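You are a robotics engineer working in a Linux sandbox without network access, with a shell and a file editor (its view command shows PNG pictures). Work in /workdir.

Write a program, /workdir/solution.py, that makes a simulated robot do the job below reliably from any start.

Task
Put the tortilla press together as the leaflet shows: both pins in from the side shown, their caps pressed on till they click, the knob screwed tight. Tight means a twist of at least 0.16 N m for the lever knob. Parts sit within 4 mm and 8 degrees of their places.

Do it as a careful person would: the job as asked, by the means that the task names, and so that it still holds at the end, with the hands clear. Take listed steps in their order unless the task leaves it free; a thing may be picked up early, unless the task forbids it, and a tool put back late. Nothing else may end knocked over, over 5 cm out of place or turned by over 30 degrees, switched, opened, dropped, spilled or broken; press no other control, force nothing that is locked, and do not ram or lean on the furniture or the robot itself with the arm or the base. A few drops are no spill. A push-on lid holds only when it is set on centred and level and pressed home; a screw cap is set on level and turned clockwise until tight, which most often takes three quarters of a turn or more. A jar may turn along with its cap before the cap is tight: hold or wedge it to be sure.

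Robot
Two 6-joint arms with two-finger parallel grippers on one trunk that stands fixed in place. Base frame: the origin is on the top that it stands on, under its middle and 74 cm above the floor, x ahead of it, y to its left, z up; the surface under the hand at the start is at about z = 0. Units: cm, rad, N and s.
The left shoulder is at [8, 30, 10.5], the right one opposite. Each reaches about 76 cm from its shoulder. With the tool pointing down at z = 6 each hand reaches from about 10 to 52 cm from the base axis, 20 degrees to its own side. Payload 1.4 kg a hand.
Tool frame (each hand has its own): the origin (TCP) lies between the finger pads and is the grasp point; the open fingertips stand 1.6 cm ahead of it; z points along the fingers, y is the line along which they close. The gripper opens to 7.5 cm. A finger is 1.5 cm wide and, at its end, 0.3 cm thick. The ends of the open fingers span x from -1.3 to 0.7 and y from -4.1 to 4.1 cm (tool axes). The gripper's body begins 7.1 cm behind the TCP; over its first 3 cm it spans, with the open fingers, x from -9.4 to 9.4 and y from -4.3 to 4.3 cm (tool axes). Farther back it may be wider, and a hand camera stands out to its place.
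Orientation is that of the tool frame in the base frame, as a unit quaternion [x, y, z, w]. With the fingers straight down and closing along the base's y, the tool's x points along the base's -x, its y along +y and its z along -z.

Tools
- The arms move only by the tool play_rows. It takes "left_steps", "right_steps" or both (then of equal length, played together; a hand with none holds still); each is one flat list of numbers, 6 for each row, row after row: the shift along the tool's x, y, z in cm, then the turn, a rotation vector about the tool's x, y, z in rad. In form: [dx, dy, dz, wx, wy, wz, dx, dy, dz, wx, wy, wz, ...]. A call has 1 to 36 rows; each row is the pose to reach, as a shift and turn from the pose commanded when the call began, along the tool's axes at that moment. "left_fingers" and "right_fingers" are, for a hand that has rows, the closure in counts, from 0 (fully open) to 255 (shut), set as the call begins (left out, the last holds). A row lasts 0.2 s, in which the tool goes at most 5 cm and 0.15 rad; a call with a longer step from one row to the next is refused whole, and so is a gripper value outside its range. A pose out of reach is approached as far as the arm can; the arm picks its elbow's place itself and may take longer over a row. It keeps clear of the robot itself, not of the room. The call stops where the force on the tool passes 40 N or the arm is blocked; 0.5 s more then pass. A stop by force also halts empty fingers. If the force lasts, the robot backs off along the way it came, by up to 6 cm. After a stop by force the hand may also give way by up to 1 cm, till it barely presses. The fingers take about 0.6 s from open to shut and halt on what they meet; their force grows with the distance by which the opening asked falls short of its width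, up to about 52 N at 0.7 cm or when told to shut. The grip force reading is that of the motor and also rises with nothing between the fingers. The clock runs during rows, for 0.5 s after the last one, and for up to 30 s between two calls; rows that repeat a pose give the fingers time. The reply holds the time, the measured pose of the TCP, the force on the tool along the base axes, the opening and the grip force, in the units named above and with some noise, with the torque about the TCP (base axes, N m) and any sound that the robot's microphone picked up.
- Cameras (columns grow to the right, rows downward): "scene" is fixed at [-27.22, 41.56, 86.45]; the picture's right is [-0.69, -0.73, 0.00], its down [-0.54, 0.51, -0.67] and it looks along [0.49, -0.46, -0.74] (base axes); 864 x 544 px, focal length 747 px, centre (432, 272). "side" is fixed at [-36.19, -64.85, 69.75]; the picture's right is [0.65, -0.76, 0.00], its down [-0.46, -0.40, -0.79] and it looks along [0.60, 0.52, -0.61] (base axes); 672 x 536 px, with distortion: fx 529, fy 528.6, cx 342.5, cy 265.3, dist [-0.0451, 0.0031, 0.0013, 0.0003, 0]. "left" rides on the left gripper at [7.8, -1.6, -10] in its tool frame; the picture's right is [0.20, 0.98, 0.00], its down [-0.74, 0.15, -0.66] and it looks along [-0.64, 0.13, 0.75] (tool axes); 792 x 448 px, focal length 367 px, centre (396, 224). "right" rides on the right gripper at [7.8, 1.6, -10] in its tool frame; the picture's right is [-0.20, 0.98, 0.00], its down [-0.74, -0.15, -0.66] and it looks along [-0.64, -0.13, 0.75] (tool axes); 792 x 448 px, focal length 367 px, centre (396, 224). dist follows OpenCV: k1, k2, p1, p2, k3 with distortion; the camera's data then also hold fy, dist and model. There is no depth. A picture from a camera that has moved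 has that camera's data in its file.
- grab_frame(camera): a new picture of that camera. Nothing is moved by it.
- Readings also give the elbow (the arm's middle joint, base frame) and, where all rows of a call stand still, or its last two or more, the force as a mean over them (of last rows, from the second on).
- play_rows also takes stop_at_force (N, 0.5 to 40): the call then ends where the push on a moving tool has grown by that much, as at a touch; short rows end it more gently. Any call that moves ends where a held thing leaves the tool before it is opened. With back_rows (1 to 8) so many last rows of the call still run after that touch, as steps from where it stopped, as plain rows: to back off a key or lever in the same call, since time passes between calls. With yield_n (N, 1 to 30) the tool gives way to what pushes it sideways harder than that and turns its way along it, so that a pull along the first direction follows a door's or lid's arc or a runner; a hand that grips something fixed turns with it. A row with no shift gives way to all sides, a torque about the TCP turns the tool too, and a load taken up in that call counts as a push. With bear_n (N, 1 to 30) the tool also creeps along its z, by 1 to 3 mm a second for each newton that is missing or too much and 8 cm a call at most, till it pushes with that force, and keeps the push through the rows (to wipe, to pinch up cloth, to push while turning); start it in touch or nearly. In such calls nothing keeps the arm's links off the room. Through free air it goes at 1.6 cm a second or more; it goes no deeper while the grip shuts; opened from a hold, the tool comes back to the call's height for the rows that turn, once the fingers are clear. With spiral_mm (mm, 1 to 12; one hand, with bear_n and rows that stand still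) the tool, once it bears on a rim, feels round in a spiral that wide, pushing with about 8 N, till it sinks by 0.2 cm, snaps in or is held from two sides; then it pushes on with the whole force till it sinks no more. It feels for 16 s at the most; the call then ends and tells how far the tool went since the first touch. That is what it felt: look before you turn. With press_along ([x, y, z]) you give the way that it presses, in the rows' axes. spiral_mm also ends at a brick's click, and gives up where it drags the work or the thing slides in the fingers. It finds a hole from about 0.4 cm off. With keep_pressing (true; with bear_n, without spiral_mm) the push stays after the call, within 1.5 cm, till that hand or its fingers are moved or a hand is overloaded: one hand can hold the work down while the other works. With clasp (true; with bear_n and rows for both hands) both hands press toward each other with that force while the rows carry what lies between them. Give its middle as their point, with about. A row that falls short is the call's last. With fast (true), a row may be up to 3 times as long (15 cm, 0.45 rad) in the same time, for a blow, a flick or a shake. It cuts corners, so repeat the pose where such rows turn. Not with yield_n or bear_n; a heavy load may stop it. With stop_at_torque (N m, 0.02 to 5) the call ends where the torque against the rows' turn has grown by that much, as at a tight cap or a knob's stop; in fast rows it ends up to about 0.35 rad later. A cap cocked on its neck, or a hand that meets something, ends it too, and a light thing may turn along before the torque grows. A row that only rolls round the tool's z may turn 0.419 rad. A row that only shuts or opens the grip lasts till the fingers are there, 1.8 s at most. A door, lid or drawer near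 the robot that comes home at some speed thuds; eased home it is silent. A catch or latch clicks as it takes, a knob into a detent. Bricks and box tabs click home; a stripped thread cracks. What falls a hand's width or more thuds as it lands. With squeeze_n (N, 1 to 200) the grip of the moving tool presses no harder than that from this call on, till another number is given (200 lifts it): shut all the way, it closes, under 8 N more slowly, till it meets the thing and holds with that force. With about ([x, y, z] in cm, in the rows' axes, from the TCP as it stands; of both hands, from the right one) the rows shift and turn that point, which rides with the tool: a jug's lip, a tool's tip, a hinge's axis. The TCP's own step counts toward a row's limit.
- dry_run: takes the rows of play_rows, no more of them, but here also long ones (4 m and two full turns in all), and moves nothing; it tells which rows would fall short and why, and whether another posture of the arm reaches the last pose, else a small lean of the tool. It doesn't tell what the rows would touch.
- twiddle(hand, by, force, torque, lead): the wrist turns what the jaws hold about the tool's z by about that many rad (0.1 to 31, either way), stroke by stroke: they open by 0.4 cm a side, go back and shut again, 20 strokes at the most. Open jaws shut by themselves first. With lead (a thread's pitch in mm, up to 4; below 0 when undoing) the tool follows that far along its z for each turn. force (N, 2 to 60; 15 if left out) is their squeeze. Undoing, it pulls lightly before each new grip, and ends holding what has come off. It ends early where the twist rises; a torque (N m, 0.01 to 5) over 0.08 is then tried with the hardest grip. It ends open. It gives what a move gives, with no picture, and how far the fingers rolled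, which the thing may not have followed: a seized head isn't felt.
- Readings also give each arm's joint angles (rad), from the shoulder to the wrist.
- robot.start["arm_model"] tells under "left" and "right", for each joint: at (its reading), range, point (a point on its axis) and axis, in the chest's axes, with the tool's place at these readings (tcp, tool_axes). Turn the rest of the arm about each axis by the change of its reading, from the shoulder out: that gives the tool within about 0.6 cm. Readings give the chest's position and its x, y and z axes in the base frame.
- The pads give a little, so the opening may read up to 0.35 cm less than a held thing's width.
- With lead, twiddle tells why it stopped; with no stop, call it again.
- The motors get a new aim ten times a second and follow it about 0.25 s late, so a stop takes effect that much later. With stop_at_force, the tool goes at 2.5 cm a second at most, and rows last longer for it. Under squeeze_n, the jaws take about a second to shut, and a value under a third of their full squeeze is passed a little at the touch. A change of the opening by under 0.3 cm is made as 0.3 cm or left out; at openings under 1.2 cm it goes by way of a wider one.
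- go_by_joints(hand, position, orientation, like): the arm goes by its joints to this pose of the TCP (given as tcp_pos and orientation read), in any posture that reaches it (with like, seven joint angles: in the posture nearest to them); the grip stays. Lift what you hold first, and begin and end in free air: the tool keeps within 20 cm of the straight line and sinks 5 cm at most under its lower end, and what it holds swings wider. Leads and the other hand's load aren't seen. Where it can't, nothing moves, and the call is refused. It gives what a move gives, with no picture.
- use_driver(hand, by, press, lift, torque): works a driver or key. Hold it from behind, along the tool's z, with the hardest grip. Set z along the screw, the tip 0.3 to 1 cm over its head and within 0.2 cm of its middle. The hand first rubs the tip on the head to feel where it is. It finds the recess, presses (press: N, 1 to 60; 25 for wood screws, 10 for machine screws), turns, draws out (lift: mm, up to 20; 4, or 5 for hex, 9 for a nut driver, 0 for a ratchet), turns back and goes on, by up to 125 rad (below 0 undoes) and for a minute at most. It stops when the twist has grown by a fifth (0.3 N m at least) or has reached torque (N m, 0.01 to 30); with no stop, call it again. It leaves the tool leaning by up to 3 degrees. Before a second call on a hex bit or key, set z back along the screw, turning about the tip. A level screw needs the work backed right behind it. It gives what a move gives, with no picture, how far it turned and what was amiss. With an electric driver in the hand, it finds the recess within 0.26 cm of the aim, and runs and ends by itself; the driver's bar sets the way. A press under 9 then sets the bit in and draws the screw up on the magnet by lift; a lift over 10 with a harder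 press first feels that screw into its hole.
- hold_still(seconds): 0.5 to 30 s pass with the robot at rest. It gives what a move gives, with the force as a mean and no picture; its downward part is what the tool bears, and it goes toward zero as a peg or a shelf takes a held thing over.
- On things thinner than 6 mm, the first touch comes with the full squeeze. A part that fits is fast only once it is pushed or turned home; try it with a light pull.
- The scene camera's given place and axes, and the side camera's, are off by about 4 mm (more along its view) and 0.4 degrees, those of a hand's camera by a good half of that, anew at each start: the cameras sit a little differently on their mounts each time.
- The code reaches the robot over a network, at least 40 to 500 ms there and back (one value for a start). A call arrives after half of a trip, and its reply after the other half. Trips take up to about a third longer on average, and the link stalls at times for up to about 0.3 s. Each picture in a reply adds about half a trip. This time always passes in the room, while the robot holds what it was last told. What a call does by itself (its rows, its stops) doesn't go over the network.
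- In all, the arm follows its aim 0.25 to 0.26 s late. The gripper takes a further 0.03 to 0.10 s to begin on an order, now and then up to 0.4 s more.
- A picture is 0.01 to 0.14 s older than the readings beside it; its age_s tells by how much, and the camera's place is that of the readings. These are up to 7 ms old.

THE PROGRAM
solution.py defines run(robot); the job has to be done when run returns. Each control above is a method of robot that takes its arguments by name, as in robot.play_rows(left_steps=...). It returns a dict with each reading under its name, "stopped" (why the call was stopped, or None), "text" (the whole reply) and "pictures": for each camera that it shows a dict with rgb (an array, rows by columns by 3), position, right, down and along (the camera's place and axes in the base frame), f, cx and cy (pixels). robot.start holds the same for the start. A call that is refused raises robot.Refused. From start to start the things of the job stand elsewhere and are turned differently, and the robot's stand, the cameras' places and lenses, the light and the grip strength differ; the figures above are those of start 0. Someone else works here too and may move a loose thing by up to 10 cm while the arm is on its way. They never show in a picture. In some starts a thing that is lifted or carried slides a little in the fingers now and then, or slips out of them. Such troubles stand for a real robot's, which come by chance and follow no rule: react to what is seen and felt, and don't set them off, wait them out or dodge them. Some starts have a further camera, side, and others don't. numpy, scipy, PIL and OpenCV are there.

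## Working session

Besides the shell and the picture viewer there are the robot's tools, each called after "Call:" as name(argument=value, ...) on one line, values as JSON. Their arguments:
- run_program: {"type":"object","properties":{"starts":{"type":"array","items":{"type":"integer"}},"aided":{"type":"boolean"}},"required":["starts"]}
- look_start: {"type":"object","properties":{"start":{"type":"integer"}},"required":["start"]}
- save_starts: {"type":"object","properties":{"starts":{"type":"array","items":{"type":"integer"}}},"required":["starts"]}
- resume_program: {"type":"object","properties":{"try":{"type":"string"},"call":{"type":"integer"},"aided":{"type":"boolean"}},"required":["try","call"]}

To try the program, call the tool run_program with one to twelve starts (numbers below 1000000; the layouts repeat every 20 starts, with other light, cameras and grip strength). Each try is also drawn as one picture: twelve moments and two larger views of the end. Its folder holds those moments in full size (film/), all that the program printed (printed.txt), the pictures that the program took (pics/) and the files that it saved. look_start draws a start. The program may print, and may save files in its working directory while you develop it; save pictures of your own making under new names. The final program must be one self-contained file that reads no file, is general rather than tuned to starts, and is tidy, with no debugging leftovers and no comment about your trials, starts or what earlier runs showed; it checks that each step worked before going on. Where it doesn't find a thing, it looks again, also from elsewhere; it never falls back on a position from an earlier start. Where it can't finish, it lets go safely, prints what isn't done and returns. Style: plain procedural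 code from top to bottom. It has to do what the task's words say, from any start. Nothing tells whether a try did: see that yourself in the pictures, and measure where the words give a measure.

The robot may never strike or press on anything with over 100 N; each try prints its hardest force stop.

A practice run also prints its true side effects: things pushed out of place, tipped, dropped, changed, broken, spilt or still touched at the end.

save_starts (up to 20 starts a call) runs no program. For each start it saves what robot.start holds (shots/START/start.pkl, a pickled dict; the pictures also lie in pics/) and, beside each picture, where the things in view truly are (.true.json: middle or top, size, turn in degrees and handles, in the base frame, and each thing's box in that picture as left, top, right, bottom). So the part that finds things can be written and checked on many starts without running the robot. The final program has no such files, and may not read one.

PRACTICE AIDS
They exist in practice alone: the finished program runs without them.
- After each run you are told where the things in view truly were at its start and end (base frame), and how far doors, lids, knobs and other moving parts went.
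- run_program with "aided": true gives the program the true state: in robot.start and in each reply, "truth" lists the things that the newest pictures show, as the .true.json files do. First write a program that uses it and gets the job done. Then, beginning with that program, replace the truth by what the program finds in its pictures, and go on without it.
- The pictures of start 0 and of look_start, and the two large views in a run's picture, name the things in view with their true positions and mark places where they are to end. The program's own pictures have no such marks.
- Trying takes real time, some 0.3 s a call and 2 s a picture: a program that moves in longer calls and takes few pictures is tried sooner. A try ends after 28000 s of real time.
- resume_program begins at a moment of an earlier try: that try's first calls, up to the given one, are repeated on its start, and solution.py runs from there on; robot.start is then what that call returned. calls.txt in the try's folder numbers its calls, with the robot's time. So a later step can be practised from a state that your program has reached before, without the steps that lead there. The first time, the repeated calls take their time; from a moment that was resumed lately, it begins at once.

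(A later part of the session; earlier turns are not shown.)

```bash
cd /workdir && cat src/a_geometry.py src/b_state.py
```

```text
"""Put the tortilla press together in the leaflet's order: plate, pin, cap, lever, pin, cap, knob.

Every part has a solid model whose edges are fitted to the hand cameras' pictures. One Kalman filter
turns these fits into the parts' places and the errors of the arms' readings. While one hand fits a
part, the other one watches. Lengths are in cm, angles in degrees unless they are joint angles.
"""
import itertools

import cv2
import numpy as np
from numpy.linalg import inv, norm
from scipy.spatial import ConvexHull
from scipy.spatial.transform import Rotation

HANDS = ('left', 'right')
OTHER = {'left': 'right', 'right': 'left'}
SIDE = {'left': 1, 'right': -1}
S = {}  # what is known: the robot, its last reply, the arms, the trays, the things and the filter


# ---------------------------------------------------------------- poses

def unit(v):
    v = np.asarray(v, float)
    return v / np.maximum(norm(v, axis=-1, keepdims=True), 1e-12)


def rotm(w):
    return cv2.Rodrigues(np.array(w, float))[0]


def rotv(R):
    return Rotation.from_matrix(R).as_rotvec()


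def frame(p=(0, 0, 0), R=np.eye(3)):
    T = np.eye(4)
    T[:3, :3], T[:3, 3] = R, p
    return T


def shift(x=0., y=0., z=0.):
    return frame((x, y, z))


def turn(x=0., y=0., z=0.):
    return frame(R=rotm(np.radians([x, y, z])))


def apply(T, p):
    return np.asarray(p, float) @ np.swapaxes(T[..., :3, :3], -1, -2) + (T[:3, 3] if T.ndim == 2 else T[:, None, :3, 3])


def diff(A, B):
    """Shift and rotation vector that lead from pose A to pose B, in the outer axes."""
    return np.concatenate([B[:3, 3] - A[:3, 3], rotv(B[:3, :3] @ A[:3, :3].T)])


def moved(T, d):
    return frame(T[:3, 3] + d[:3], rotm(d[3:]) @ T[:3, :3])


def wrap(angle):
    return (angle + 180) % 360 - 180


def heading(T):
    return np.degrees(np.arctan2(T[1, 0], T[0, 0]))


def level(T):
    return frame(T[:3, 3]) @ turn(z=heading(T))


def angle_between(a, b):
    return np.degrees(np.arccos(np.clip(unit(a) @ unit(b), -1, 1)))


def spread(axes, shifts, turns):
    """Covariance of a pose that is uncertain along and about the given axes."""
    A = np.zeros((6, 6))
    A[:3, :3], A[3:, 3:] = axes * shifts, axes * np.radians(turns)
    return A @ A.T


# ---------------------------------------------------------------- solid models
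# An edge row holds a point, the edge's direction, the two faces' normals and a weight.

EDGE_STEP = 0.2


def hull(corners, weight=1.):
    corners = np.array(corners, float)
    shell = ConvexHull(corners)
    sharp, rows = {}, []
    for face, (triangle, neighbours) in enumerate(zip(shell.simplices, shell.neighbors)):
        for k in range(3):
            n1, n2 = shell.equations[face, :3], shell.equations[neighbours[k], :3]
            if n1 @ n2 < 0.95:
                sharp[tuple(sorted(np.delete(triangle, k)))] = n1, n2
    for (i, j), (n1, n2) in sorted(sharp.items()):
        d = corners[j] - corners[i]
        n = int(norm(d) / EDGE_STEP + 0.5)
        rows += [[*(corners[i] + d * (k + 0.5) / n), *d / norm(d), *n1, *n2, weight] for k in range(n)]
    return dict(planes=np.unique(shell.equations.round(6), axis=0), edges=np.array(rows), sides=[])


def box(xs, ys, zs, weight=1.):
    return hull(list(itertools.product(xs, ys, zs)), weight)


def spokes(axis, n):
    u = unit(np.cross(axis, [0.3, 0.5, 0.81]))
    t = np.linspace(0, 2 * np.pi, n, endpoint=False)[:, None]
    return u * np.cos(t) + np.cross(axis, u) * np.sin(t)


def circle(centre, axis, r, weight):
    d = spokes(axis, max(20, int(2 * np.pi * r / EDGE_STEP)))
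    return np.c_[centre + r * d, np.cross(axis, d), d, np.tile(axis, (len(d), 1)), np.full(len(d), weight)]


def rod(p, q, r, r_end=None, rims=(1, 1), weight=1.):
    """A cylinder or cone from p to q; rims are the weights of its two end circles."""
    p, q, r_end = np.array(p, float), np.array(q, float), r_end or r
    axis, n = unit(q - p), 48 if r > 3 else 16
    d = spokes(axis, n)
    normals = unit(d + axis * (r - r_end) / norm(q - p))
    planes = np.r_[np.c_[normals, -((p + r * np.cos(np.pi / n) * d) * normals).sum(1)],
                   [np.r_[-axis, axis @ p], np.r_[axis, -axis @ q]]]
    edges = np.r_[circle(p, -axis, r, rims[0]), circle(q, axis, r_end, rims[1])]
    return dict(planes=planes, edges=edges[edges[:, 12] > 0], sides=[(p, q, r, r_end, weight)])


def bore(centre, axis, r=0.33, weight=2.):
    return dict(planes=None, edges=circle(np.array(centre, float), np.array(axis, float), r, weight), sides=[])


def model(*solids):
    """Join convex solids, leaving out the edges that are buried or lie flush in a face."""
    full = [s for s in solids if s['planes'] is not None]
    planes = np.concatenate([s['planes'] for s in full])
    first = np.cumsum([0] + [len(s['planes']) for s in full[:-1]])
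    edges = [s['edges'] for s in solids if s['planes'] is None]
    for k, solid in enumerate(full):
        e = solid['edges']
        filled = np.zeros(len(e), int)
        for a, b in ((1, -1), (-1, 1), (1, 1)):
            probes = e[:, :3] + 0.05 * (a * e[:, 6:9] + b * e[:, 9:12])
            depth = np.maximum.reduceat(probes @ planes[:, :3].T + planes[:, 3], first, 1)
            filled += (np.delete(depth, k, 1) < 0).any(1)
        edges.append(e[filled % 2 == 0])
    return dict(planes=planes.astype(np.float32), first=first, sides=[x for s in solids for x in s['sides']],
                edges=np.concatenate(edges)[:, [0, 1, 2, 3, 4, 5, 12]])


# Each part's x runs along it and its z is up. On the base, x leads from the low hinge to the tall one;
# the leaflet has the pins go in along +y.
LOW, TALL = (-10.21, 3.36), (10.455, 6.55)  # x and z of the hinge bores
LUG_IN, LUG_OUT = 1.65, 2.65                # the lugs' faces, from the middle
HEAD, PIN_TIP, CAP_HALF = 0.71, 7.39, 0.93  # from the middle of a pin's head and of a cap
STUD, BOSS_TOP, STUD_TOP = -22.15, 0.84, 1.98
TRAY_HALF, TRAY_FLOOR = np.array([17.5, 14.]), 0.4


def base_model():
    solids = [rod((0, 0, 1.52), (0, 0, 2.29), 8.25, rims=(0.4, 0.6)),
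              box((-11.8, -6), (-LUG_OUT, LUG_OUT), (1.27, 2.09)), box((6, 12), (-LUG_OUT, LUG_OUT), (1.27, 2.09)),
              box((9.345, 11.565), (-LUG_IN, LUG_IN), (2.09, 5.6)),
              box((-11.69, -11.24), (-LUG_IN, LUG_IN), (2.09, 3.51)),
              box((11.41, 11.87), (-LUG_IN, LUG_IN), (2.09, 6.7))]
    for (x, z), s in itertools.product((LOW, TALL), (1, -1)):
        solids += [rod((x, s * LUG_IN, z), (x, s * LUG_OUT, z), 1.25, rims=(1.5, 1.5)),
                   box((x - 1.11, x + 1.11), (s * LUG_IN, s * LUG_OUT), (2.09, z)),
                   bore((x, s * LUG_OUT, z), (0, 1, 0)), bore((x, s * LUG_IN, z), (0, 1, 0))]
    return model(*solids)


def plate_model():
    rib = [(x, y, z) for y in (-0.58, 0.58) for x, z in ((-7.1, 0.58), (7.1, 0.58), (-6.2, 3.3), (6.2, 3.3))]
    return model(rod((0, 0, 0), (0, 0, 0.58), 8.25, rims=(0.2, 0.8)), hull(rib, 0.7),
                 box((-10.2, -7), (-1.57, 1.57), (0.55, 1.22)),
                 rod((-10.2, -1.57, 1.05), (-10.2, 1.57, 1.05), 1., rims=(2, 2), weight=2),
                 *[bore((-10.2, y, 1.05), (0, 1, 0)) for y in (-1.57, 1.57)])


def lever_model():
    return model(box((STUD, 0), (-0.7, 0.7), (-0.79, 0.79), 0.6),
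                 rod((0, -1.56, 0), (0, 1.56, 0), 0.95, rims=(2, 2), weight=2),
                 rod((STUD, 0, -0.92), (STUD, 0, BOSS_TOP), 1.39, rims=(1.5, 1.5), weight=2),
                 rod((STUD, 0, BOSS_TOP), (STUD, 0, STUD_TOP), 0.36, rims=(0.5, 0.5)),
                 *[bore((0, y, 0), (0, 1, 0)) for y in (-1.56, 1.56)])


def pin_model():
    return model(rod((-HEAD, 0, 0), (HEAD, 0, 0), 0.85), rod((HEAD, 0, 0), (PIN_TIP - 0.1, 0, 0), 0.29, rims=(0.3, 0.5)))


def cap_model():
    return model(rod((-CAP_HALF, 0, 0), (CAP_HALF, 0, 0), 0.85), bore((CAP_HALF, 0, 0), (1, 0, 0), 0.29, 0.5))


def knob_model():
    return model(rod((0, 0, 0), (0, 0, 1.25), 1.3, rims=(1, 0)), rod((0, 0, 1.25), (0, 0, 1.73), 1.3, 1.8, rims=(0, 0)),
                 rod((0, 0, 1.73), (0, 0, 3.15), 1.8, rims=(0, 0)), bore((0, 0, 1.73), (0, 0, 1), 1.8, 0.5),
                 rod((0, 0, 3.15), (0, 0, 3.35), 1.8, 1.72, rims=(0, 0)), bore((0, 0, 3.35), (0, 0, 1), 1.72, 0.5),
                 rod((0, 0, 3.35), (0, 0, 3.8), 1.72, 0.6, rims=(0, 0)))


def finger_pieces(gap):
    """Corners of the convex pieces of both fingers, in the tool's axes."""
    layers = [(1.6, -0.5, 0.6, 0, 0.3), (-1.22, -2.6, 0.78, 0, 0.64), (-5.5, -6.2, 0.82, 0.25, 2.36)]
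    return [[(x, s * (gap / 2 + 0.04 + y), z) for z, x0, x1, y0, y1 in layers[k:k + 2] for x in (x0, x1) for y in (y0, y1)]
            for s in (1, -1) for k in (0, 1)]


MODELS = dict(base=base_model(), plate=plate_model(), lever=lever_model(), pin=pin_model(), cap=cap_model(),
              knob=knob_model())
TELLING_END = dict(pin=model(rod((-HEAD, 0, 0), (HEAD, 0, 0), 0.85)),
                   plate=model(rod((-10.2, -1.57, 1.05), (-10.2, 1.57, 1.05), 1.), box((-10.2, -7), (-1.57, 1.57), (0.55, 1.22), 0.3)))
OPEN_FINGERS = model(*[hull(piece) for piece in finger_pieces(7.5)])
THINGS = ('base', 'plate', 'lever', 'pin 1', 'pin 2', 'cap 1', 'cap 2', 'knob')
REST_HEIGHT = dict(base=0, plate=0, lever=0.95, pin=0.87, cap=0.85, knob=0)  # of the origin over what it lies on
WIDTH = dict(base=5.3, plate=1.16, lever=1.4, pin=1.7, cap=1.7, knob=3.6)  # where it is gripped
MIDDLE = dict(base=(0, 0, 2.3), plate=(0, 0, 0.6), lever=(-11, 0, 0), pin=(3, 0, 0), cap=(0, 0, 0), knob=(0, 0, 2))


def kind(name):
    return name.split()[0]


def hidden(shape, eye, points):
    """Which points the shape hides from an eye, or each from its own eye, all in the shape's axes."""
    N = shape['planes']
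    start = eye.astype(np.float32) @ N[:, :3].T + N[:, 3] + np.float32(0.02)
    slope = (points - eye).astype(np.float32) @ N[:, :3].T
    entering = slope < -1e-7
    t = -start / np.where(np.abs(slope) <= 1e-7, np.float32(1e-7), slope)
    enter = np.maximum.reduceat(np.where(entering, t, 0), shape['first'], 1)
    leave = np.minimum.reduceat(np.where(entering, 1, t), shape['first'], 1)
    return (np.maximum(enter, 0) < np.minimum(leave, 1)).any(1)


def distance_to(shape, points):
    """A lower bound on the distance of points from the shape."""
    return np.maximum.reduceat(points @ shape['planes'][:, :3].T + shape['planes'][:, 3], shape['first'], 1).min(1)


def outline(shape, eye):
    """The shape's edges and the contours of its round sides: rows of point, direction and weight."""
    rows = [shape['edges']]
    for p, q, r, r_end, weight in shape['sides']:
        length = norm(q - p)
        axis = (q - p) / length
        along = (eye - p) @ axis
        out = eye - p - along * axis
        c = (r + (r_end - r) * along / length) / norm(out)
        if abs(c) < 1:
            n = max(1, int(length / EDGE_STEP + 0.5))
            out = out / norm(out)
            across = np.sqrt(1 - c * c) * np.cross(axis, out)
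            for d in (c * out + across, c * out - across):
                a, b = p + r * d, q + r_end * d
                side = np.empty((n, 7))
                side[:, :3] = a + (b - a) * (np.arange(n)[:, None] + 0.5) / n
                side[:, 3:6], side[:, 6] = (b - a) / norm(b - a), weight
                rows.append(side)
    return np.concatenate(rows)


# ---------------------------------------------------------------- the arms

JOINTS = [0, 1, 3, 4, 5, 6]  # the third of the seven listed joints is fixed


def tool_reading(reply, hand):
    return frame(reply[hand + '_tcp_pos'], Rotation.from_quat(reply[hand + '_orientation']).as_matrix())


def camera_reading(pic):
    return frame(pic['position'], Rotation.from_matrix(np.c_[pic['right'], pic['down'], pic['along']]).as_matrix())


def chain(hand, q):
    """The tool's pose, and each joint's axis and a point on it, for one or many rows of joint angles."""
    arm = S[hand]
    angles = (np.asarray(q) - arm['at'])[..., None, None]
    turns = np.eye(4) + np.sin(angles) * arm['twist'] + (1 - np.cos(angles)) * (arm['twist'] @ arm['twist'])
    T = np.stack(list(itertools.accumulate(np.moveaxis(turns, -3, 0), np.matmul)), -3)
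    axes, points = [(T[..., :3, :3] @ arm[key][..., None])[..., 0] for key in ('axis', 'point')]
    return T[..., 5, :, :] @ arm['tool'], axes, points + T[..., :3, 3]


def solve_arm(hand, T, q=None):
    """Joint angles for a tool pose, and their least distance from a limit (negative: out of reach)."""
    arm = S[hand]
    if q is None:
        wrist = apply(T, (-4.4, 0, -16.5)) - arm['point'][0]
        q = np.array([np.arctan2(wrist[1], wrist[0]) * arm['axis'][0][2], 0.2, 1.7, 1.1, 1.57, 0.])
        F, axes, _ = chain(hand, q)
        q[5] = diff(F, T)[3:] @ axes[5]
    q = np.array(q, float)
    for _ in range(20):
        F, axes, points = chain(hand, q)
        error = diff(F, T)
        if np.abs(error).max() < 1e-4:
            q[5] = (q[5] + np.pi) % (2 * np.pi) - np.pi
            read = q - joint_errors(hand, q, S['x'])
            return q, min(*(read - arm['range'][:, 0]), *(arm['range'][:, 1] - read), q[2] - 0.7)
        J = np.hstack([np.cross(axes, F[:3, 3] - points), axes])
        step = np.linalg.solve(J @ J.T + 1e-6 * np.eye(6), J @ error)
        q += step / max(1, np.abs(step).max() / 0.4)
    return q, -1.


def gap(hand):
    return S['reply'][hand + '_finger_gap']


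# ---------------------------------------------------------------- the filter
# Per arm: fixed joint offsets, sag of three joints, the camera's mount, and play that changes as the
# joints move. Per thing: a correction to its pose on its parent (the table, a hand or another thing).

ARM_SIGMA = np.r_[np.radians([1.2, 1.5, 1.5, 2.5, 2.5, 3]), [6e-4] * 3, [0.2] * 3, np.radians([0.2] * 3),
                  np.radians([0.15, 0.2, 0.2, 0.3, 0.3, 0.3])]
ARM_SLOT = {'left': 0, 'right': 21}
OFFSETS, SAG, MOUNT, PLAY = np.arange(6), np.arange(6, 9), np.arange(9, 15), np.arange(15, 21)
SLOT = {name: 42 + 6 * k + np.arange(6) for k, name in enumerate(THINGS)}


def begin(robot):
    start = robot.start
    S.clear()
    S.update(robot=robot, reply=start, things={}, lost={}, taken=set(), trays={}, album=[], clicked=False,
             cameras=list(start['pictures']), rng=np.random.default_rng(0), x=np.zeros(42 + 6 * len(THINGS)),
             P=np.diag(np.r_[ARM_SIGMA, ARM_SIGMA, np.zeros(6 * len(THINGS))] ** 2))
    chest = frame(start['chest position'], Rotation.from_matrix(np.array(start['chest axes']).T).as_matrix())
    for hand in HANDS:
        arm, tool = start['arm_model'][hand], tool_reading(start, hand)
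        pic = start['pictures'].get(hand) or robot.grab_frame(camera=hand)['pictures'][hand]
        S[hand] = dict(at=np.array(arm['at'])[JOINTS], range=np.array(arm['range'])[JOINTS],
                       point=apply(chest, arm['point'])[JOINTS], axis=unit(arm['axis'])[JOINTS] @ chest[:3, :3].T,
                       tool=chest @ frame(arm['tcp'], Rotation.from_matrix(np.array(arm['tool_axes']).T).as_matrix()),
                       camera=inv(tool) @ camera_reading(pic), command=tool, q=np.array(arm['at'])[JOINTS], ahead=[])
        S[hand]['twist'] = np.array([frame(np.cross(p, a), np.cross(np.eye(3), a)) - np.diag([0, 0, 0, 1])
                                     for a, p in zip(S[hand]['axis'], S[hand]['point'])])


def joint_errors(hand, q, x):
    """True minus read joint angles."""
    k = ARM_SLOT[hand]
    T, axes, points = chain(hand, q)
    reach = T[:3, 3] - points[1:4]
    errors = x[k + OFFSETS] + x[k + PLAY]
    errors[1:4] += x[k + SAG] * (axes[1:4, 1] * reach[:, 0] - axes[1:4, 0] * reach[:, 1] - [30, 25, 0])
    return errors


def true_joints(hand, x=None):
    return S[hand]['q'] + joint_errors(hand, S[hand]['q'], S['x'] if x is None else x)


def tool_pose(hand, x=None):
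    """Where the tool truly is."""
    return chain(hand, true_joints(hand, x))[0]


def mount(hand, x=None):
    return moved(S[hand]['camera'], (S['x'] if x is None else x)[ARM_SLOT[hand] + MOUNT])


def as_read(hand, q):
    """The pose that is read when the joints truly are at q."""
    return chain(hand, q - joint_errors(hand, q - joint_errors(hand, q, S['x']), S['x']))[0]


def note_joints(hand, reading):
    """Take in a new reading; the play that was learnt fades as the arm moves."""
    arm = S[hand]
    q = solve_arm(hand, reading, np.array(S['reply'][hand + '_joint angles'])[JOINTS])[0]
    change = np.abs(q - arm['q'])
    keep, k = np.exp(-(change + 0.3 * change.max()) / 0.5), ARM_SLOT[hand] + PLAY
    S['x'][k] *= keep
    S['P'][k, :] *= keep[:, None]
    S['P'][:, k] *= keep
    S['P'][k, k] += (1 - keep ** 2) * ARM_SIGMA[PLAY] ** 2
    arm['q'] = q


def parent(name):
    return S['things'][name][0] if name in S['things'] else None


def place(name, x=None):
    """The pose of a thing, a hand or the table."""
    x = S['x'] if x is None else x
    if name == 'table':
        return np.eye(4)
    if name in HANDS:
        return tool_pose(name, x)
    on, pose = S['things'][name]
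    return place(on, x) @ moved(pose, x[SLOT[name]])


def relative(name, to):
    return inv(place(to)) @ place(name)


def believe(name, on, pose, shifts, turns):
    """Start afresh on a thing: its pose on its parent, uncertain along and about its own axes."""
    k = SLOT[name]
    S['things'][name] = on, pose
    S['x'][k], S['P'][k, :], S['P'][:, k] = 0, 0, 0
    doubt(name, shifts, turns)


def doubt(name, shifts, turns):
    """Make a thing's pose less certain; it may have turned about its middle or about the fingers that hold it."""
    T = relative(name, parent(name))
    pivot = (0, 0, 0.7) if parent(name) in HANDS else apply(T, MIDDLE[kind(name)])
    A = np.eye(6)
    A[:3, 3:] = np.cross(np.eye(3), T[:3, 3] - pivot).T
    S['P'][np.ix_(SLOT[name], SLOT[name])] += A @ spread(T[:3, :3], shifts, turns) @ A.T


def predict(pose_of, slots):
    """A pose that depends on the filter's state, its derivative and its covariance."""
    T, J = pose_of(S['x']), np.zeros((6, len(S['x'])))
    for k in slots:
        x = S['x'].copy()
        x[k] += 1e-6
        J[:, k] = diff(T, pose_of(x)) / 1e-6
    return T, J, J @ S['P'] @ J.T + spread(np.eye(3), 0.012, 0.08)


def correct(pose_of, J, cov, fitted, fitted_cov):
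    """Update the filter with a pose that was fitted under the prior cov."""
    K = S['P'] @ J.T @ inv(cov)
    before = pose_of(S['x'])
    step = K @ diff(before, fitted)
    S['x'] += step
    S['x'] += K @ diff(pose_of(S['x']), moved(before, J @ step))
    P = S['P'] - K @ (cov - fitted_cov) @ K.T
    S['P'] = (P + P.T) / 2


def slots_of(name):
    if name == 'table':
        return []
    if name in HANDS:
        return list(ARM_SLOT[name] + np.arange(21))
    return list(SLOT[name]) + slots_of(parent(name))


def held_by(hand):
    return next((name for name in S['things'] if parent(name) == hand), None)


def floor_at(p):
    inside = any((np.abs(apply(inv(T), [p[0], p[1], 0])[:2]) < TRAY_HALF + 0.7).all() for T in S['trays'].values())
    return TRAY_FLOOR if inside else 0.


FINGER_BALLS, HAND_BALLS, SHOULDER_BALLS = np.arange(6), np.arange(17), np.r_[18:25, 33, 34]


def body_balls(hand, q, opening):
    """Balls (x, y, z, radius) that cover the fingers, the hand and the arm, for one or many rows of joint angles."""
    T, _, joints = chain(hand, q)
    finger = (0, 0.15, 1, 0.65), (-0.6, 0.3, -0.6, 1.3), (-1.4, 0.7, -3, 2), (-1, 1.2, -5.6, 2), (-4.4, 1.2, -5.8, 2), (-7.6, 1.2, -6.8, 2)
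    tool = np.array([(x, s * (opening / 2 + y), z, r) for x, y, z, r in finger for s in (1, -1)]
                    + [(8.7, -1.8 * SIDE[hand], -11.2, 2), (4, -SIDE[hand], -12.5, 1.5),
                       (-4.4, 0, -9.5, 4.8), (-4.4, 0, -13.5, 4.2), (-4.4, 0, -17.5, 3.5)])
    e = np.eye(6)
    links = [e[k] + (e[k + 1] - e[k]) * t for k in (1, 2) for t in np.linspace(0.15, 1, 7)]
    centres = np.concatenate([apply(T, tool[:, :3]), np.array([e[4], *links, e[2], e[1], e[0]]) @ joints], -2)
    centres[..., 17, :] += 0.35 * (centres[..., 17, :] - centres[..., 16, :])
    radii = np.r_[tool[:, 3], 4.6, [4.3] * 14, 6, 5, 5]
    return np.concatenate([centres, np.broadcast_to(radii[:, None], centres[..., :1].shape)], -1)
```

```bash
cd /workdir && cat src/c_vision.py
```

```text
# ---------------------------------------------------------------- fitting models to pictures

def project(pic, points):
    return points[..., :2] / np.maximum(points[..., 2:], 0.1) * pic['f'] + [pic['cx'] - 0.5, pic['cy'] - 0.5]


def add_gradients(pic):
    logs = np.log(cv2.GaussianBlur(pic['rgb'].astype(np.float32), (0, 0), 0.8) + 20)
    pic['colour'] = np.dstack([logs.mean(2), 1.2 * (logs[..., 0] - logs[..., 2]), 1.2 * (logs[..., 0] - logs[..., 1])])
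    pic['gx'], pic['gy'] = cv2.Scharr(pic['colour'], -1, 1, 0) / 32, cv2.Scharr(pic['colour'], -1, 0, 1) / 32
    pic['light'] = np.exp(1.5 * pic['colour'][..., 0])
    pic['grain'] = 0.012 + 2 * float(np.median(norm(pic['gx'][::3, ::3], axis=2)))
    return pic


def mask_robot(pic):
    """Mark the pixels that show the robot itself."""
    mask, view = np.zeros(pic['rgb'].shape[:2], np.uint8), inv(pic['pose'])
    for hand in HANDS:
        own = hand == pic['camera']
        opening = max(gap(hand), WIDTH[kind(held_by(hand))] - 0.1 if held_by(hand) else 0)
        rack = list(itertools.product((-5, 0.9), (-opening / 2 - 2.5, max(opening / 2 + 2.5, 3.8)), (-5.7, -8)))
        for piece in finger_pieces(opening) + [rack]:
            corners = apply(view @ tool_pose(hand), piece)
            if corners[:, 2].min() > 1:
                rim = cv2.convexHull(project(pic, corners).round().astype(np.int32))
                cv2.fillConvexPoly(mask, rim, 1)
                cv2.polylines(mask, [rim], True, 1, 5 if own else 9)
        if not own:
            for *centre, r in body_balls(hand, true_joints(hand), opening)[6:]:
                c = apply(view, centre)
                if c[2] > 1.5 * r:
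                    cv2.circle(mask, project(pic, c).round().astype(int).tolist(), int(r * pic['f'] / c[2]), 1, -1)
    pic['mask'] = mask
    pic.pop('maps', None)


def prepare(camera, raw):
    pic = dict(camera=camera, rgb=np.asarray(raw['rgb']), f=raw['f'], cx=raw['cx'], cy=raw['cy'], pose=camera_reading(raw))
    if raw.get('dist') is not None:
        lenses = [np.array([[raw['f'], 0, raw['cx'] - 0.5], [0, fy, raw['cy'] - 0.5], [0, 0, 1]])
                  for fy in (raw.get('fy', raw['f']), raw['f'])]
        pic['rgb'] = cv2.undistort(pic['rgb'], lenses[0], np.array(raw['dist'], float), None, lenses[1])
    if camera in HANDS:
        note_joints(camera, pic['pose'] @ inv(S[camera]['camera']))
        pic['pose'] = tool_pose(camera) @ mount(camera)
    mask_robot(pic)
    return add_gradients(pic)


def snap(camera):
    pic = prepare(camera, S['robot'].grab_frame(camera=camera)['pictures'][camera])
    S['album'] = S['album'][-11:] + [{key: pic[key] for key in ('rgb', 'mask', 'pose', 'f', 'cx', 'cy')}]
    return pic


def edge_strength(gx, gy, nx, ny, grain):
    """How much the colours change across a direction rather than along it, from 0 to 1, and the raw change."""
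    across, along = gx * nx + gy * ny, gy * nx - gx * ny
    across, along = [np.sqrt(np.einsum('...k,...k', g, g)) for g in (across, along)]
    return np.maximum(across - along, 0) / (across + grain), across


PAD = 100


def edge_maps(pic):
    """Blurred edge strength for eight directions, at half size and padded."""
    if 'maps' not in pic:
        layers = []
        for a in np.arange(8, dtype=np.float32) * np.float32(np.pi / 8):
            s = edge_strength(pic['gx'], pic['gy'], np.cos(a), np.sin(a), pic['grain'])[0]
            s[pic['mask'] > 0] = 0
            s = cv2.GaussianBlur(cv2.dilate(s, np.ones((3, 3))), (0, 0), 1.5)[::2, ::2]
            s = s - 0.5 * cv2.blur(s, (15, 15))
            s[pic['mask'][::2, ::2] > 0] = 0.12
            layers.append(s)
        pic['maps'] = np.pad(np.array(layers), ((0, 0), (PAD, PAD), (PAD, PAD)), constant_values=0.12)
    return pic['maps']


def slide_template(maps, uv, normals, weights, reach):
    """The mean edge strength under a template for every shift of up to reach map cells."""
    layers = np.round(np.arctan2(normals[:, 1], normals[:, 0]) * 8 / np.pi).astype(int) % 8
    n = 2 * reach + 1
    corners = np.clip(np.round(uv / 2).astype(int) + PAD - reach, 0, [maps.shape[2] - n, maps.shape[1] - n])
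    total = np.zeros((n, n), np.float32)
    for layer, (i, j), w in zip(layers.tolist(), corners.tolist(), (weights / weights.sum()).tolist()):
        total += w * maps[layer, j:j + n, i:i + n]
    return total


def edges_in_view(pic, shape, T, others=()):
    """The edge rows of a shape at pose T (camera axes) that nothing hides."""
    eye = inv(T)[:3, 3]
    edges = outline(shape, eye)
    points = apply(T, edges[:, :3])
    uv = project(pic, points).round().astype(int)
    height, width = pic['mask'].shape
    ok = (points[:, 2] > 1) & (uv > 3).all(1) & (uv < [width - 4, height - 4]).all(1)
    ok[ok] = pic['mask'][uv[ok, 1], uv[ok, 0]] == 0
    ok[ok] = ~hidden(shape, eye, edges[ok, :3])
    for other, back in others:
        ok[ok] = ~hidden(other, back[:3, 3], apply(back, points[ok]))
    return edges[ok]


def draw_edges(pic, edges, T):
    """Edge points in camera axes and in the picture, with their normals there and their weights."""
    points = apply(T, edges[:, :3])
    uv = project(pic, points)
    along = project(pic, points + 0.01 * edges[:, 3:6] @ T[:3, :3].T) - uv
    weights = edges[:, 6] * np.clip(norm(along, axis=1) * 100 * points[:, 2] / pic['f'], 1e-3, 1)
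    return points, uv, unit(along[:, ::-1] * [-1, 1]), weights


def pixel_rates(pic, points, normals, centre):
    """How far edge points move along their normals for a shift of their shape and a turn about centre."""
    g = np.column_stack([normals, -(normals * points[:, :2]).sum(1) / points[:, 2]]) * pic['f'] / points[:, 2:]
    return np.hstack([g, np.cross(points - centre, g)])


def edge_peaks(pic, uv, normals, reach):
    """Offsets and strengths of the picture's edges along each point's normal."""
    d = np.arange(-reach, reach + 0.1, 0.5)
    nx, ny = normals[:, :1].astype(np.float32), normals[:, 1:].astype(np.float32)
    x, y = (uv[:, :1] + nx * d).astype(np.float32), (uv[:, 1:] + ny * d).astype(np.float32)
    gx, gy = [sum(cv2.remap(pic[g], x + k * ny, y - k * nx, cv2.INTER_CUBIC) for k in (-1.5, 0, 1.5)) / 3 for g in ('gx', 'gy')]
    strength, raw = edge_strength(gx, gy, nx[..., None], ny[..., None], pic['grain'])
    strength *= cv2.remap(pic['mask'], x, y, cv2.INTER_NEAREST) == 0
    raw *= cv2.remap(pic['light'], x, y, cv2.INTER_CUBIC)
    a, b, c = raw[:, :-2], raw[:, 1:-1], raw[:, 2:]
    peak = (b > a) & (b >= c)
    return d[1:-1] + peak * 0.25 * (a - c) / np.minimum(a - 2 * b + c, -1e-9), strength[:, 1:-1] * peak


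def refine(pic, shape, T, prior, info, others, widths):
    """Pull a pose onto the picture's edges. Gives the pose, how well it matches, and its information."""
    score, H = 0., info
    for width in widths:
        edges = edges_in_view(pic, shape, T, others)
        if len(edges) < 12:
            return T, 0., info
        _, uv, normals, weights = draw_edges(pic, edges, T)
        offsets, strengths = edge_peaks(pic, uv, normals, int(2.5 * width + 1))
        rows = np.arange(len(uv))
        for _ in range(5):
            points = apply(T, edges[:, :3])
            misses = offsets - ((project(pic, points) - uv) * normals).sum(1)[:, None]
            votes = strengths * np.exp(-0.5 * (misses / width) ** 2)
            best = votes.argmax(1)
            A, w = pixel_rates(pic, points, normals, T[:3, 3]), weights * votes[rows, best] / width ** 2
            H = A.T @ (A * w[:, None]) + info
            T = moved(T, np.linalg.solve(H, A.T @ (w * misses[rows, best]) + info @ diff(T, prior)))
            score = (weights * votes[rows, best]).sum() / (weights.sum() + 3)
    return T, score, H


def locate(pic, shape, prior, cov, others=(), tries=40):
    """The best fit of a shape near a prior pose: rough guesses are slid over the picture, the best refined."""
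    rng, info = np.random.default_rng(0), inv(cov)
    edges = edges_in_view(pic, shape, prior, others)
    if len(edges) < 12:
        return prior, 0., info
    edges = edges[rng.permutation(len(edges))[:160]]
    points, uv, normals, weights = draw_edges(pic, edges, prior)
    middle = np.average(points, 0, weights)
    G = pixel_rates(pic, np.array([middle, middle]), np.eye(2), prior[:3, 3])
    pixel_cov = G @ cov @ G.T
    K = cov @ G.T @ inv(pixel_cov)
    A = pixel_rates(pic, points, normals, prior[:3, 3])
    guesses = [(np.inf, prior)]
    if np.sqrt(((A @ cov) * A).sum(1).max()) > 2.5:
        reach = int(min(PAD - 1, 2 + 1.5 * np.sqrt(pixel_cov.diagonal().max())))
        shifts = 2 * np.dstack(np.meshgrid(*[np.arange(-reach, reach + 1)] * 2))
        cost = 0.003 * ((shifts @ inv(pixel_cov)) * shifts).sum(2)
        for k, d in enumerate(rng.standard_normal((tries, 6)) @ np.linalg.cholesky(cov).T):
            d = (d - K @ G @ d) * (k > 0)
            _, uv, normals, weights = draw_edges(pic, edges, moved(prior, d))
            scores = slide_template(edge_maps(pic), uv, normals, weights, reach) - cost
            best = np.unravel_index(scores.argmax(), scores.shape)
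            goal = np.average(uv, 0, weights) + shifts[best]
            for _ in range(3):
                d = d + K @ (goal - np.average(project(pic, apply(moved(prior, d), edges[:, :3])), 0, weights))
            guesses.append((scores[best], moved(prior, d)))
        guesses.sort(key=lambda guess: -guess[0])

    def merit(fit):
        return fit[1] - 0.003 * diff(prior, fit[0]) @ info @ diff(prior, fit[0])

    best = max((refine(pic, shape, T, prior, info, others, (3.5, 2.2, 1.5)) for _, T in guesses[:6]), key=merit)
    return refine(pic, shape, best[0], prior, info, others, (1.5, 1.5))


def in_the_way(pic, name=None):
    """The known things but one, each with the camera's pose in its axes."""
    return [(MODELS[kind(other)], inv(place(other)) @ pic['pose']) for other in S['things'] if other != name]


GOOD_FIT = dict(base=0.42, plate=0.42, lever=0.42, pin=0.36, cap=0.4, knob=0.36)


def match(pic, name, new=False):
    """Fit a thing in a picture near where it is believed to be: a score (0: not there) and the filter's update."""
    hand = pic['camera'] if pic['camera'] in HANDS else None

    def pose_of(x):
        return inv(tool_pose(hand, x) @ mount(hand, x) if hand else pic['pose']) @ place(name, x)

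    prior, J, cov = predict(pose_of, set(slots_of(hand or 'table') + slots_of(name)))
    if hand:
        pic['pose'] = tool_pose(hand) @ mount(hand)
    else:
        cov = cov + spread(np.eye(3), 0.7, 0.4)
    loose = np.degrees(np.sqrt(np.trace(cov[3:, 3:]))) > 3
    T, score, H = locate(pic, MODELS[kind(name)], prior, cov, in_the_way(pic, name), 100 if loose else 25)
    surprise = diff(prior, T) @ inv(cov) @ diff(prior, T)
    if parent(name) == 'table':
        score = min(score, likeness(pic, kind(name), T, new))
    seen = score > GOOD_FIT[kind(name)] and surprise < 45
    trace('match', pic, name, prior, T, score, surprise, seen)
    return score * seen, (pose_of, J, cov, T, inv(H))


def observe(pic, name):
    """Learn from a picture where a thing is, allowing that it may have been pushed or have slid. False if it isn't seen."""
    score, update = match(pic, name)
    before, held = S['P'].copy(), parent(name) in HANDS
    if held:
        blind_to_tilt = kind(name) == ('lever' if pic['camera'] == parent(name) else 'pin')
        doubt(name, (0.4, 0.08, 0.4), 0.5 if blind_to_tilt else (1.5, 8, 0.5))
    else:
        doubt(name, (0.8, 0.8, 0.05), (0.5, 0.5, 6))
    loose_score, loose_update = match(pic, name)
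    if loose_score > score + (0.1 if held else 0.05):
        score, update = loose_score, loose_update
    else:
        S['P'] = before
    if score:
        correct(*update)
    trace('observe', pic, name, score, update is loose_update)
    return score > 0


def observe_fingers(pic):
    """Learn how the camera sits on its mount from the wide open fingers."""
    hand = pic['camera']

    def pose_of(x):
        return inv(mount(hand, x))

    bare = dict(pic, mask=np.zeros_like(pic['mask']))
    bare.pop('maps', None)
    bare['mask'][int(pic['cy'] + 0.38 * pic['f']):] = 1
    prior, J, cov = predict(pose_of, ARM_SLOT[hand] + MOUNT)
    cov = cov + spread(prior[:3, :3], (0.03, 0.01, 0.06), 0.15)
    T, score, H = locate(bare, OPEN_FINGERS, prior, cov, tries=20)
    if score > 0.4:
        correct(pose_of, J, cov, T, inv(H))
        pic['pose'] = tool_pose(hand) @ mount(hand)
        mask_robot(pic)
    trace('fingers', hand, score, S['x'][ARM_SLOT[hand] + MOUNT])


# ---------------------------------------------------------------- finding things

def colours_at(pic, T, points):
    """Brightness, red over blue and red over green (logarithms) at those of a thing's points that are in view."""
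    uv = project(pic, apply(T, points)).round().astype(int)
    uv = uv[(uv >= 0).all(1) & (uv < pic['mask'].shape[::-1]).all(1)]
    uv = uv[pic['mask'][uv[:, 1], uv[:, 0]] == 0]
    return pic['colour'][uv[:, 1], uv[:, 0]]


def is_red(colours):
    return (colours[..., 2] > 0.6) & (colours[..., 2] > 0.72 * colours[..., 1])


def share_in_view(pic, shape, T):
    eye = inv(T)[:3, 3]
    return len(edges_in_view(pic, shape, T)) / max(1, (~hidden(shape, eye, outline(shape, eye)[:, :3])).sum())


def likeness(pic, what, T, new=True):
    """A bound on a fit's score: a cap is red, the knob brown and a pin grey; a pin has a head, the plate a knuckle."""
    cloud = np.array(list(itertools.product((-0.5, 0, 0.5), repeat=3))) * dict(knob=2, pin=(5, 0.2, 0.2)).get(what, 1)
    colours = colours_at(pic, T, cloud + MIDDLE[what])
    warmth = colours[:, 1]
    right = dict(cap=is_red(colours), knob=(warmth > 0.4) & ~is_red(colours), pin=np.abs(warmth - 0.25) < 0.5).get(what)
    if right is not None and right.sum() <= 0.55 * len(right):
        return 0.
    if what in TELLING_END:
        share = share_in_view(pic, TELLING_END[what], T)
        if new or share > 0.6:
            score = refine(pic, TELLING_END[what], T, T, 1e9 * np.eye(6), (), (1.5,))[1]
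            return score * min(1, 0.3 + share) + dict(pin=0.05, plate=0.2)[what]
    return 1.


def top_view(pic, corner, size, z, scale):
    """The picture laid onto the level z: its columns run along x and its rows along y, scale to the cm."""
    x, y = np.meshgrid(*[corner[k] + np.arange(int(size[k] * scale)) / scale for k in (0, 1)])
    points = apply(inv(pic['pose']), np.dstack([x, y, np.full_like(x, z)]))
    uv = project(pic, points).astype(np.float32)
    blur = np.clip(0.4 * pic['f'] / np.median(norm(points, axis=2)) / scale, 0.3, 3)
    rgb = cv2.remap(cv2.GaussianBlur(pic['rgb'], (0, 0), blur), uv, None, cv2.INTER_LINEAR, borderMode=cv2.BORDER_REPLICATE)
    mask = cv2.remap(pic['mask'], uv, None, cv2.INTER_NEAREST, borderValue=1)
    mask[points[..., 2] < 1] = 1
    return add_gradients(dict(rgb=rgb, mask=mask))


def find_trays(pics):
    """The two dark blue trays: rectangles that are blue inside and have wood round them."""
    corner, size, scale, evidence, views = np.array([0., -75.]), (70, 150), 2, 0, 0.2
    for pic in pics:
        top = top_view(pic, corner, size, 1.2, scale)
        warmth = top['colour'][..., 1]
        views = views + (top['mask'] == 0)
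        evidence = evidence + (top['mask'] == 0) * (np.clip(-warmth / 0.2, 0, 1) - np.clip((warmth - 0.45) / 0.2, 0, 1))
    x, y = np.meshgrid(*[np.arange(-25 * scale, 25 * scale + 1) / scale] * 2)
    headings, scores = np.arange(-21, 21.1, 1.5), []
    for a in headings:
        out = (np.abs(apply(turn(z=-a), np.dstack([x, y, 0 * x]))[..., :2]) - TRAY_HALF).max(2)
        kernel = np.select([out < -2, out < 0, out < 2], [0.2, 1, -0.7], 0)
        scores.append(cv2.filter2D((evidence / views).astype(np.float32), -1, kernel / np.abs(kernel).sum()))
    scores, found = np.array(scores), []
    for _ in HANDS:
        k, j, i = np.unravel_index(scores.argmax(), scores.shape)
        if scores[k, j, i] < 0.125:
            return False
        found.append(shift(*(corner + np.array([i, j]) / scale)) @ turn(z=headings[k]))
        scores[:, max(0, j - 40 * scale):j + 40 * scale] = -1
    S['trays'] = dict(zip(HANDS, sorted(found, key=lambda T: -T[1, 3])))
    return True


SEARCH = dict(base=(5, 6), plate=(5, 6), lever=(5, 4), pin=(12, 6), cap=(16, 15), knob=(10, 360))  # scale, heading step


def lying(what, x, y, a):
    """The pose of a thing that lies with its middle over x, y."""
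    return shift(x, y, floor_at((x, y)) * (what != 'base') + REST_HEIGHT[what]) @ turn(z=a) @ shift(-MIDDLE[what][0])


def sweep(pic, what, centre, half):
    """Rough places of a lying thing within half of centre: its outline is slid over a top view at every heading."""
    (scale, step), shape, eye = SEARCH[what], MODELS[what], pic['pose'][:3, 3]
    cells = np.ceil(np.array(half) / (0.25 * eye[2] + 2)).astype(int)
    cell = np.array(half) / cells
    rim = norm(shape['edges'][:, :3] - MIDDLE[what], axis=1).max() + 1.5
    corner, z = np.array(centre[:2]) - half - rim, apply(lying(what, *centre[:2], 0), MIDDLE[what])[2]
    top = top_view(pic, corner, 2 * (np.array(half) + rim), z, scale)
    maps, reach, found = edge_maps(top), int(cell.max() * scale / 2) + 1, []
    for index in np.ndindex(*cells):
        middle = corner + rim + (2 * np.array(index) + 1) * cell
        (i0, j0), (i1, j1) = ((middle + np.outer((-1, 1), cell) - corner) * scale).astype(int)
        if top['mask'][j0:j1 + 1, i0:i1 + 1].all():
            continue
        for a in range(0, 360, step):
            T = lying(what, *middle, a)
            local_eye = apply(inv(T), eye)
            edges = outline(shape, local_eye)
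            edges = edges[::len(edges) // 300 + 1]
            edges = edges[~hidden(shape, local_eye, edges[:, :3])]
            rays = apply(T, np.array([edges[:, :3], edges[:, :3] + 0.01 * edges[:, 3:6]])) - eye
            uv, ahead = (eye[:2] + rays[..., :2] * (z - eye[2]) / rays[..., 2:] - corner) * scale
            weights = edges[:, 6] * np.clip(norm(ahead - uv, axis=1) * 100 / scale, 1e-3, 1)
            scores = slide_template(maps, uv, (ahead - uv)[:, ::-1] * [-1, 1], weights, reach)
            for _ in range(2):
                j, i = np.unravel_index(scores.argmax(), scores.shape)
                found.append((scores[j, i], *(middle + (np.array([i, j]) - reach) * 2 / scale), a))
                cv2.circle(scores, (int(i), int(j)), scale, -1, -1)
    distinct = []
    for _, x, y, a in sorted(found, reverse=True):
        if len(distinct) < 8 and all(np.hypot(x - u, y - v) > 1.5 or abs(wrap(a - b)) > 25 for u, v, b in distinct):
            distinct.append((x, y, a))
    return distinct


def red_spots(pic, centre, half):
    """The middles of red patches of a cap's size."""
    corner, scale = np.array(centre[:2]) - half, 6
    top = top_view(pic, corner, 2 * np.array(half), 1.2, scale)
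    red = (is_red(top['colour']) & (top['mask'] == 0)).astype(np.uint8)
    _, _, stats, middles = cv2.connectedComponentsWithStats(cv2.morphologyEx(red, cv2.MORPH_CLOSE, np.ones((3, 3))))
    return [corner + m / scale for m, area in zip(middles[1:], stats[1:, cv2.CC_STAT_AREA] / scale ** 2) if 1 < area < 9]


def search(pic, what, centre, half):
    """Fits (score, pose) of a lying thing within half of centre, the best first."""
    if what == 'cap':
        rough = [guess for spot in red_spots(pic, centre, half)[:6] for guess in sweep(pic, what, spot, (0.6, 0.6))[:4]]
    else:
        rough = sweep(pic, what, centre, half)
    view, shape, fits = inv(pic['pose']), MODELS[what], []
    height, tilt = (0.7, 3) if pic['camera'] in HANDS else (0.2, 0.5)
    for x, y, a in rough:
        prior = view @ lying(what, x, y, a)
        info = inv(spread(prior[:3, :3], (1, 1, height), (tilt, tilt, 8)))
        T, score, _ = refine(pic, shape, prior, prior, info, (), (5, 3.5, 2.2, 1.5) if pic['camera'] in HANDS else (2.2, 1.5, 1))
        score = min(score * min(1, 0.4 + share_in_view(pic, shape, T)), likeness(pic, what, T))
        if score > 0.2:
            ray = pic['pose'][:3, :3] @ apply(T, MIDDLE[what])
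            z = apply(lying(what, x, y, a), MIDDLE[what])[2]
            x, y, _ = pic['pose'][:3, 3] + ray * (z - pic['pose'][2, 3]) / ray[2]
            fits.append((score, lying(what, x, y, heading(pic['pose'] @ T))))
    return sorted(fits, key=lambda fit: -fit[0])
```

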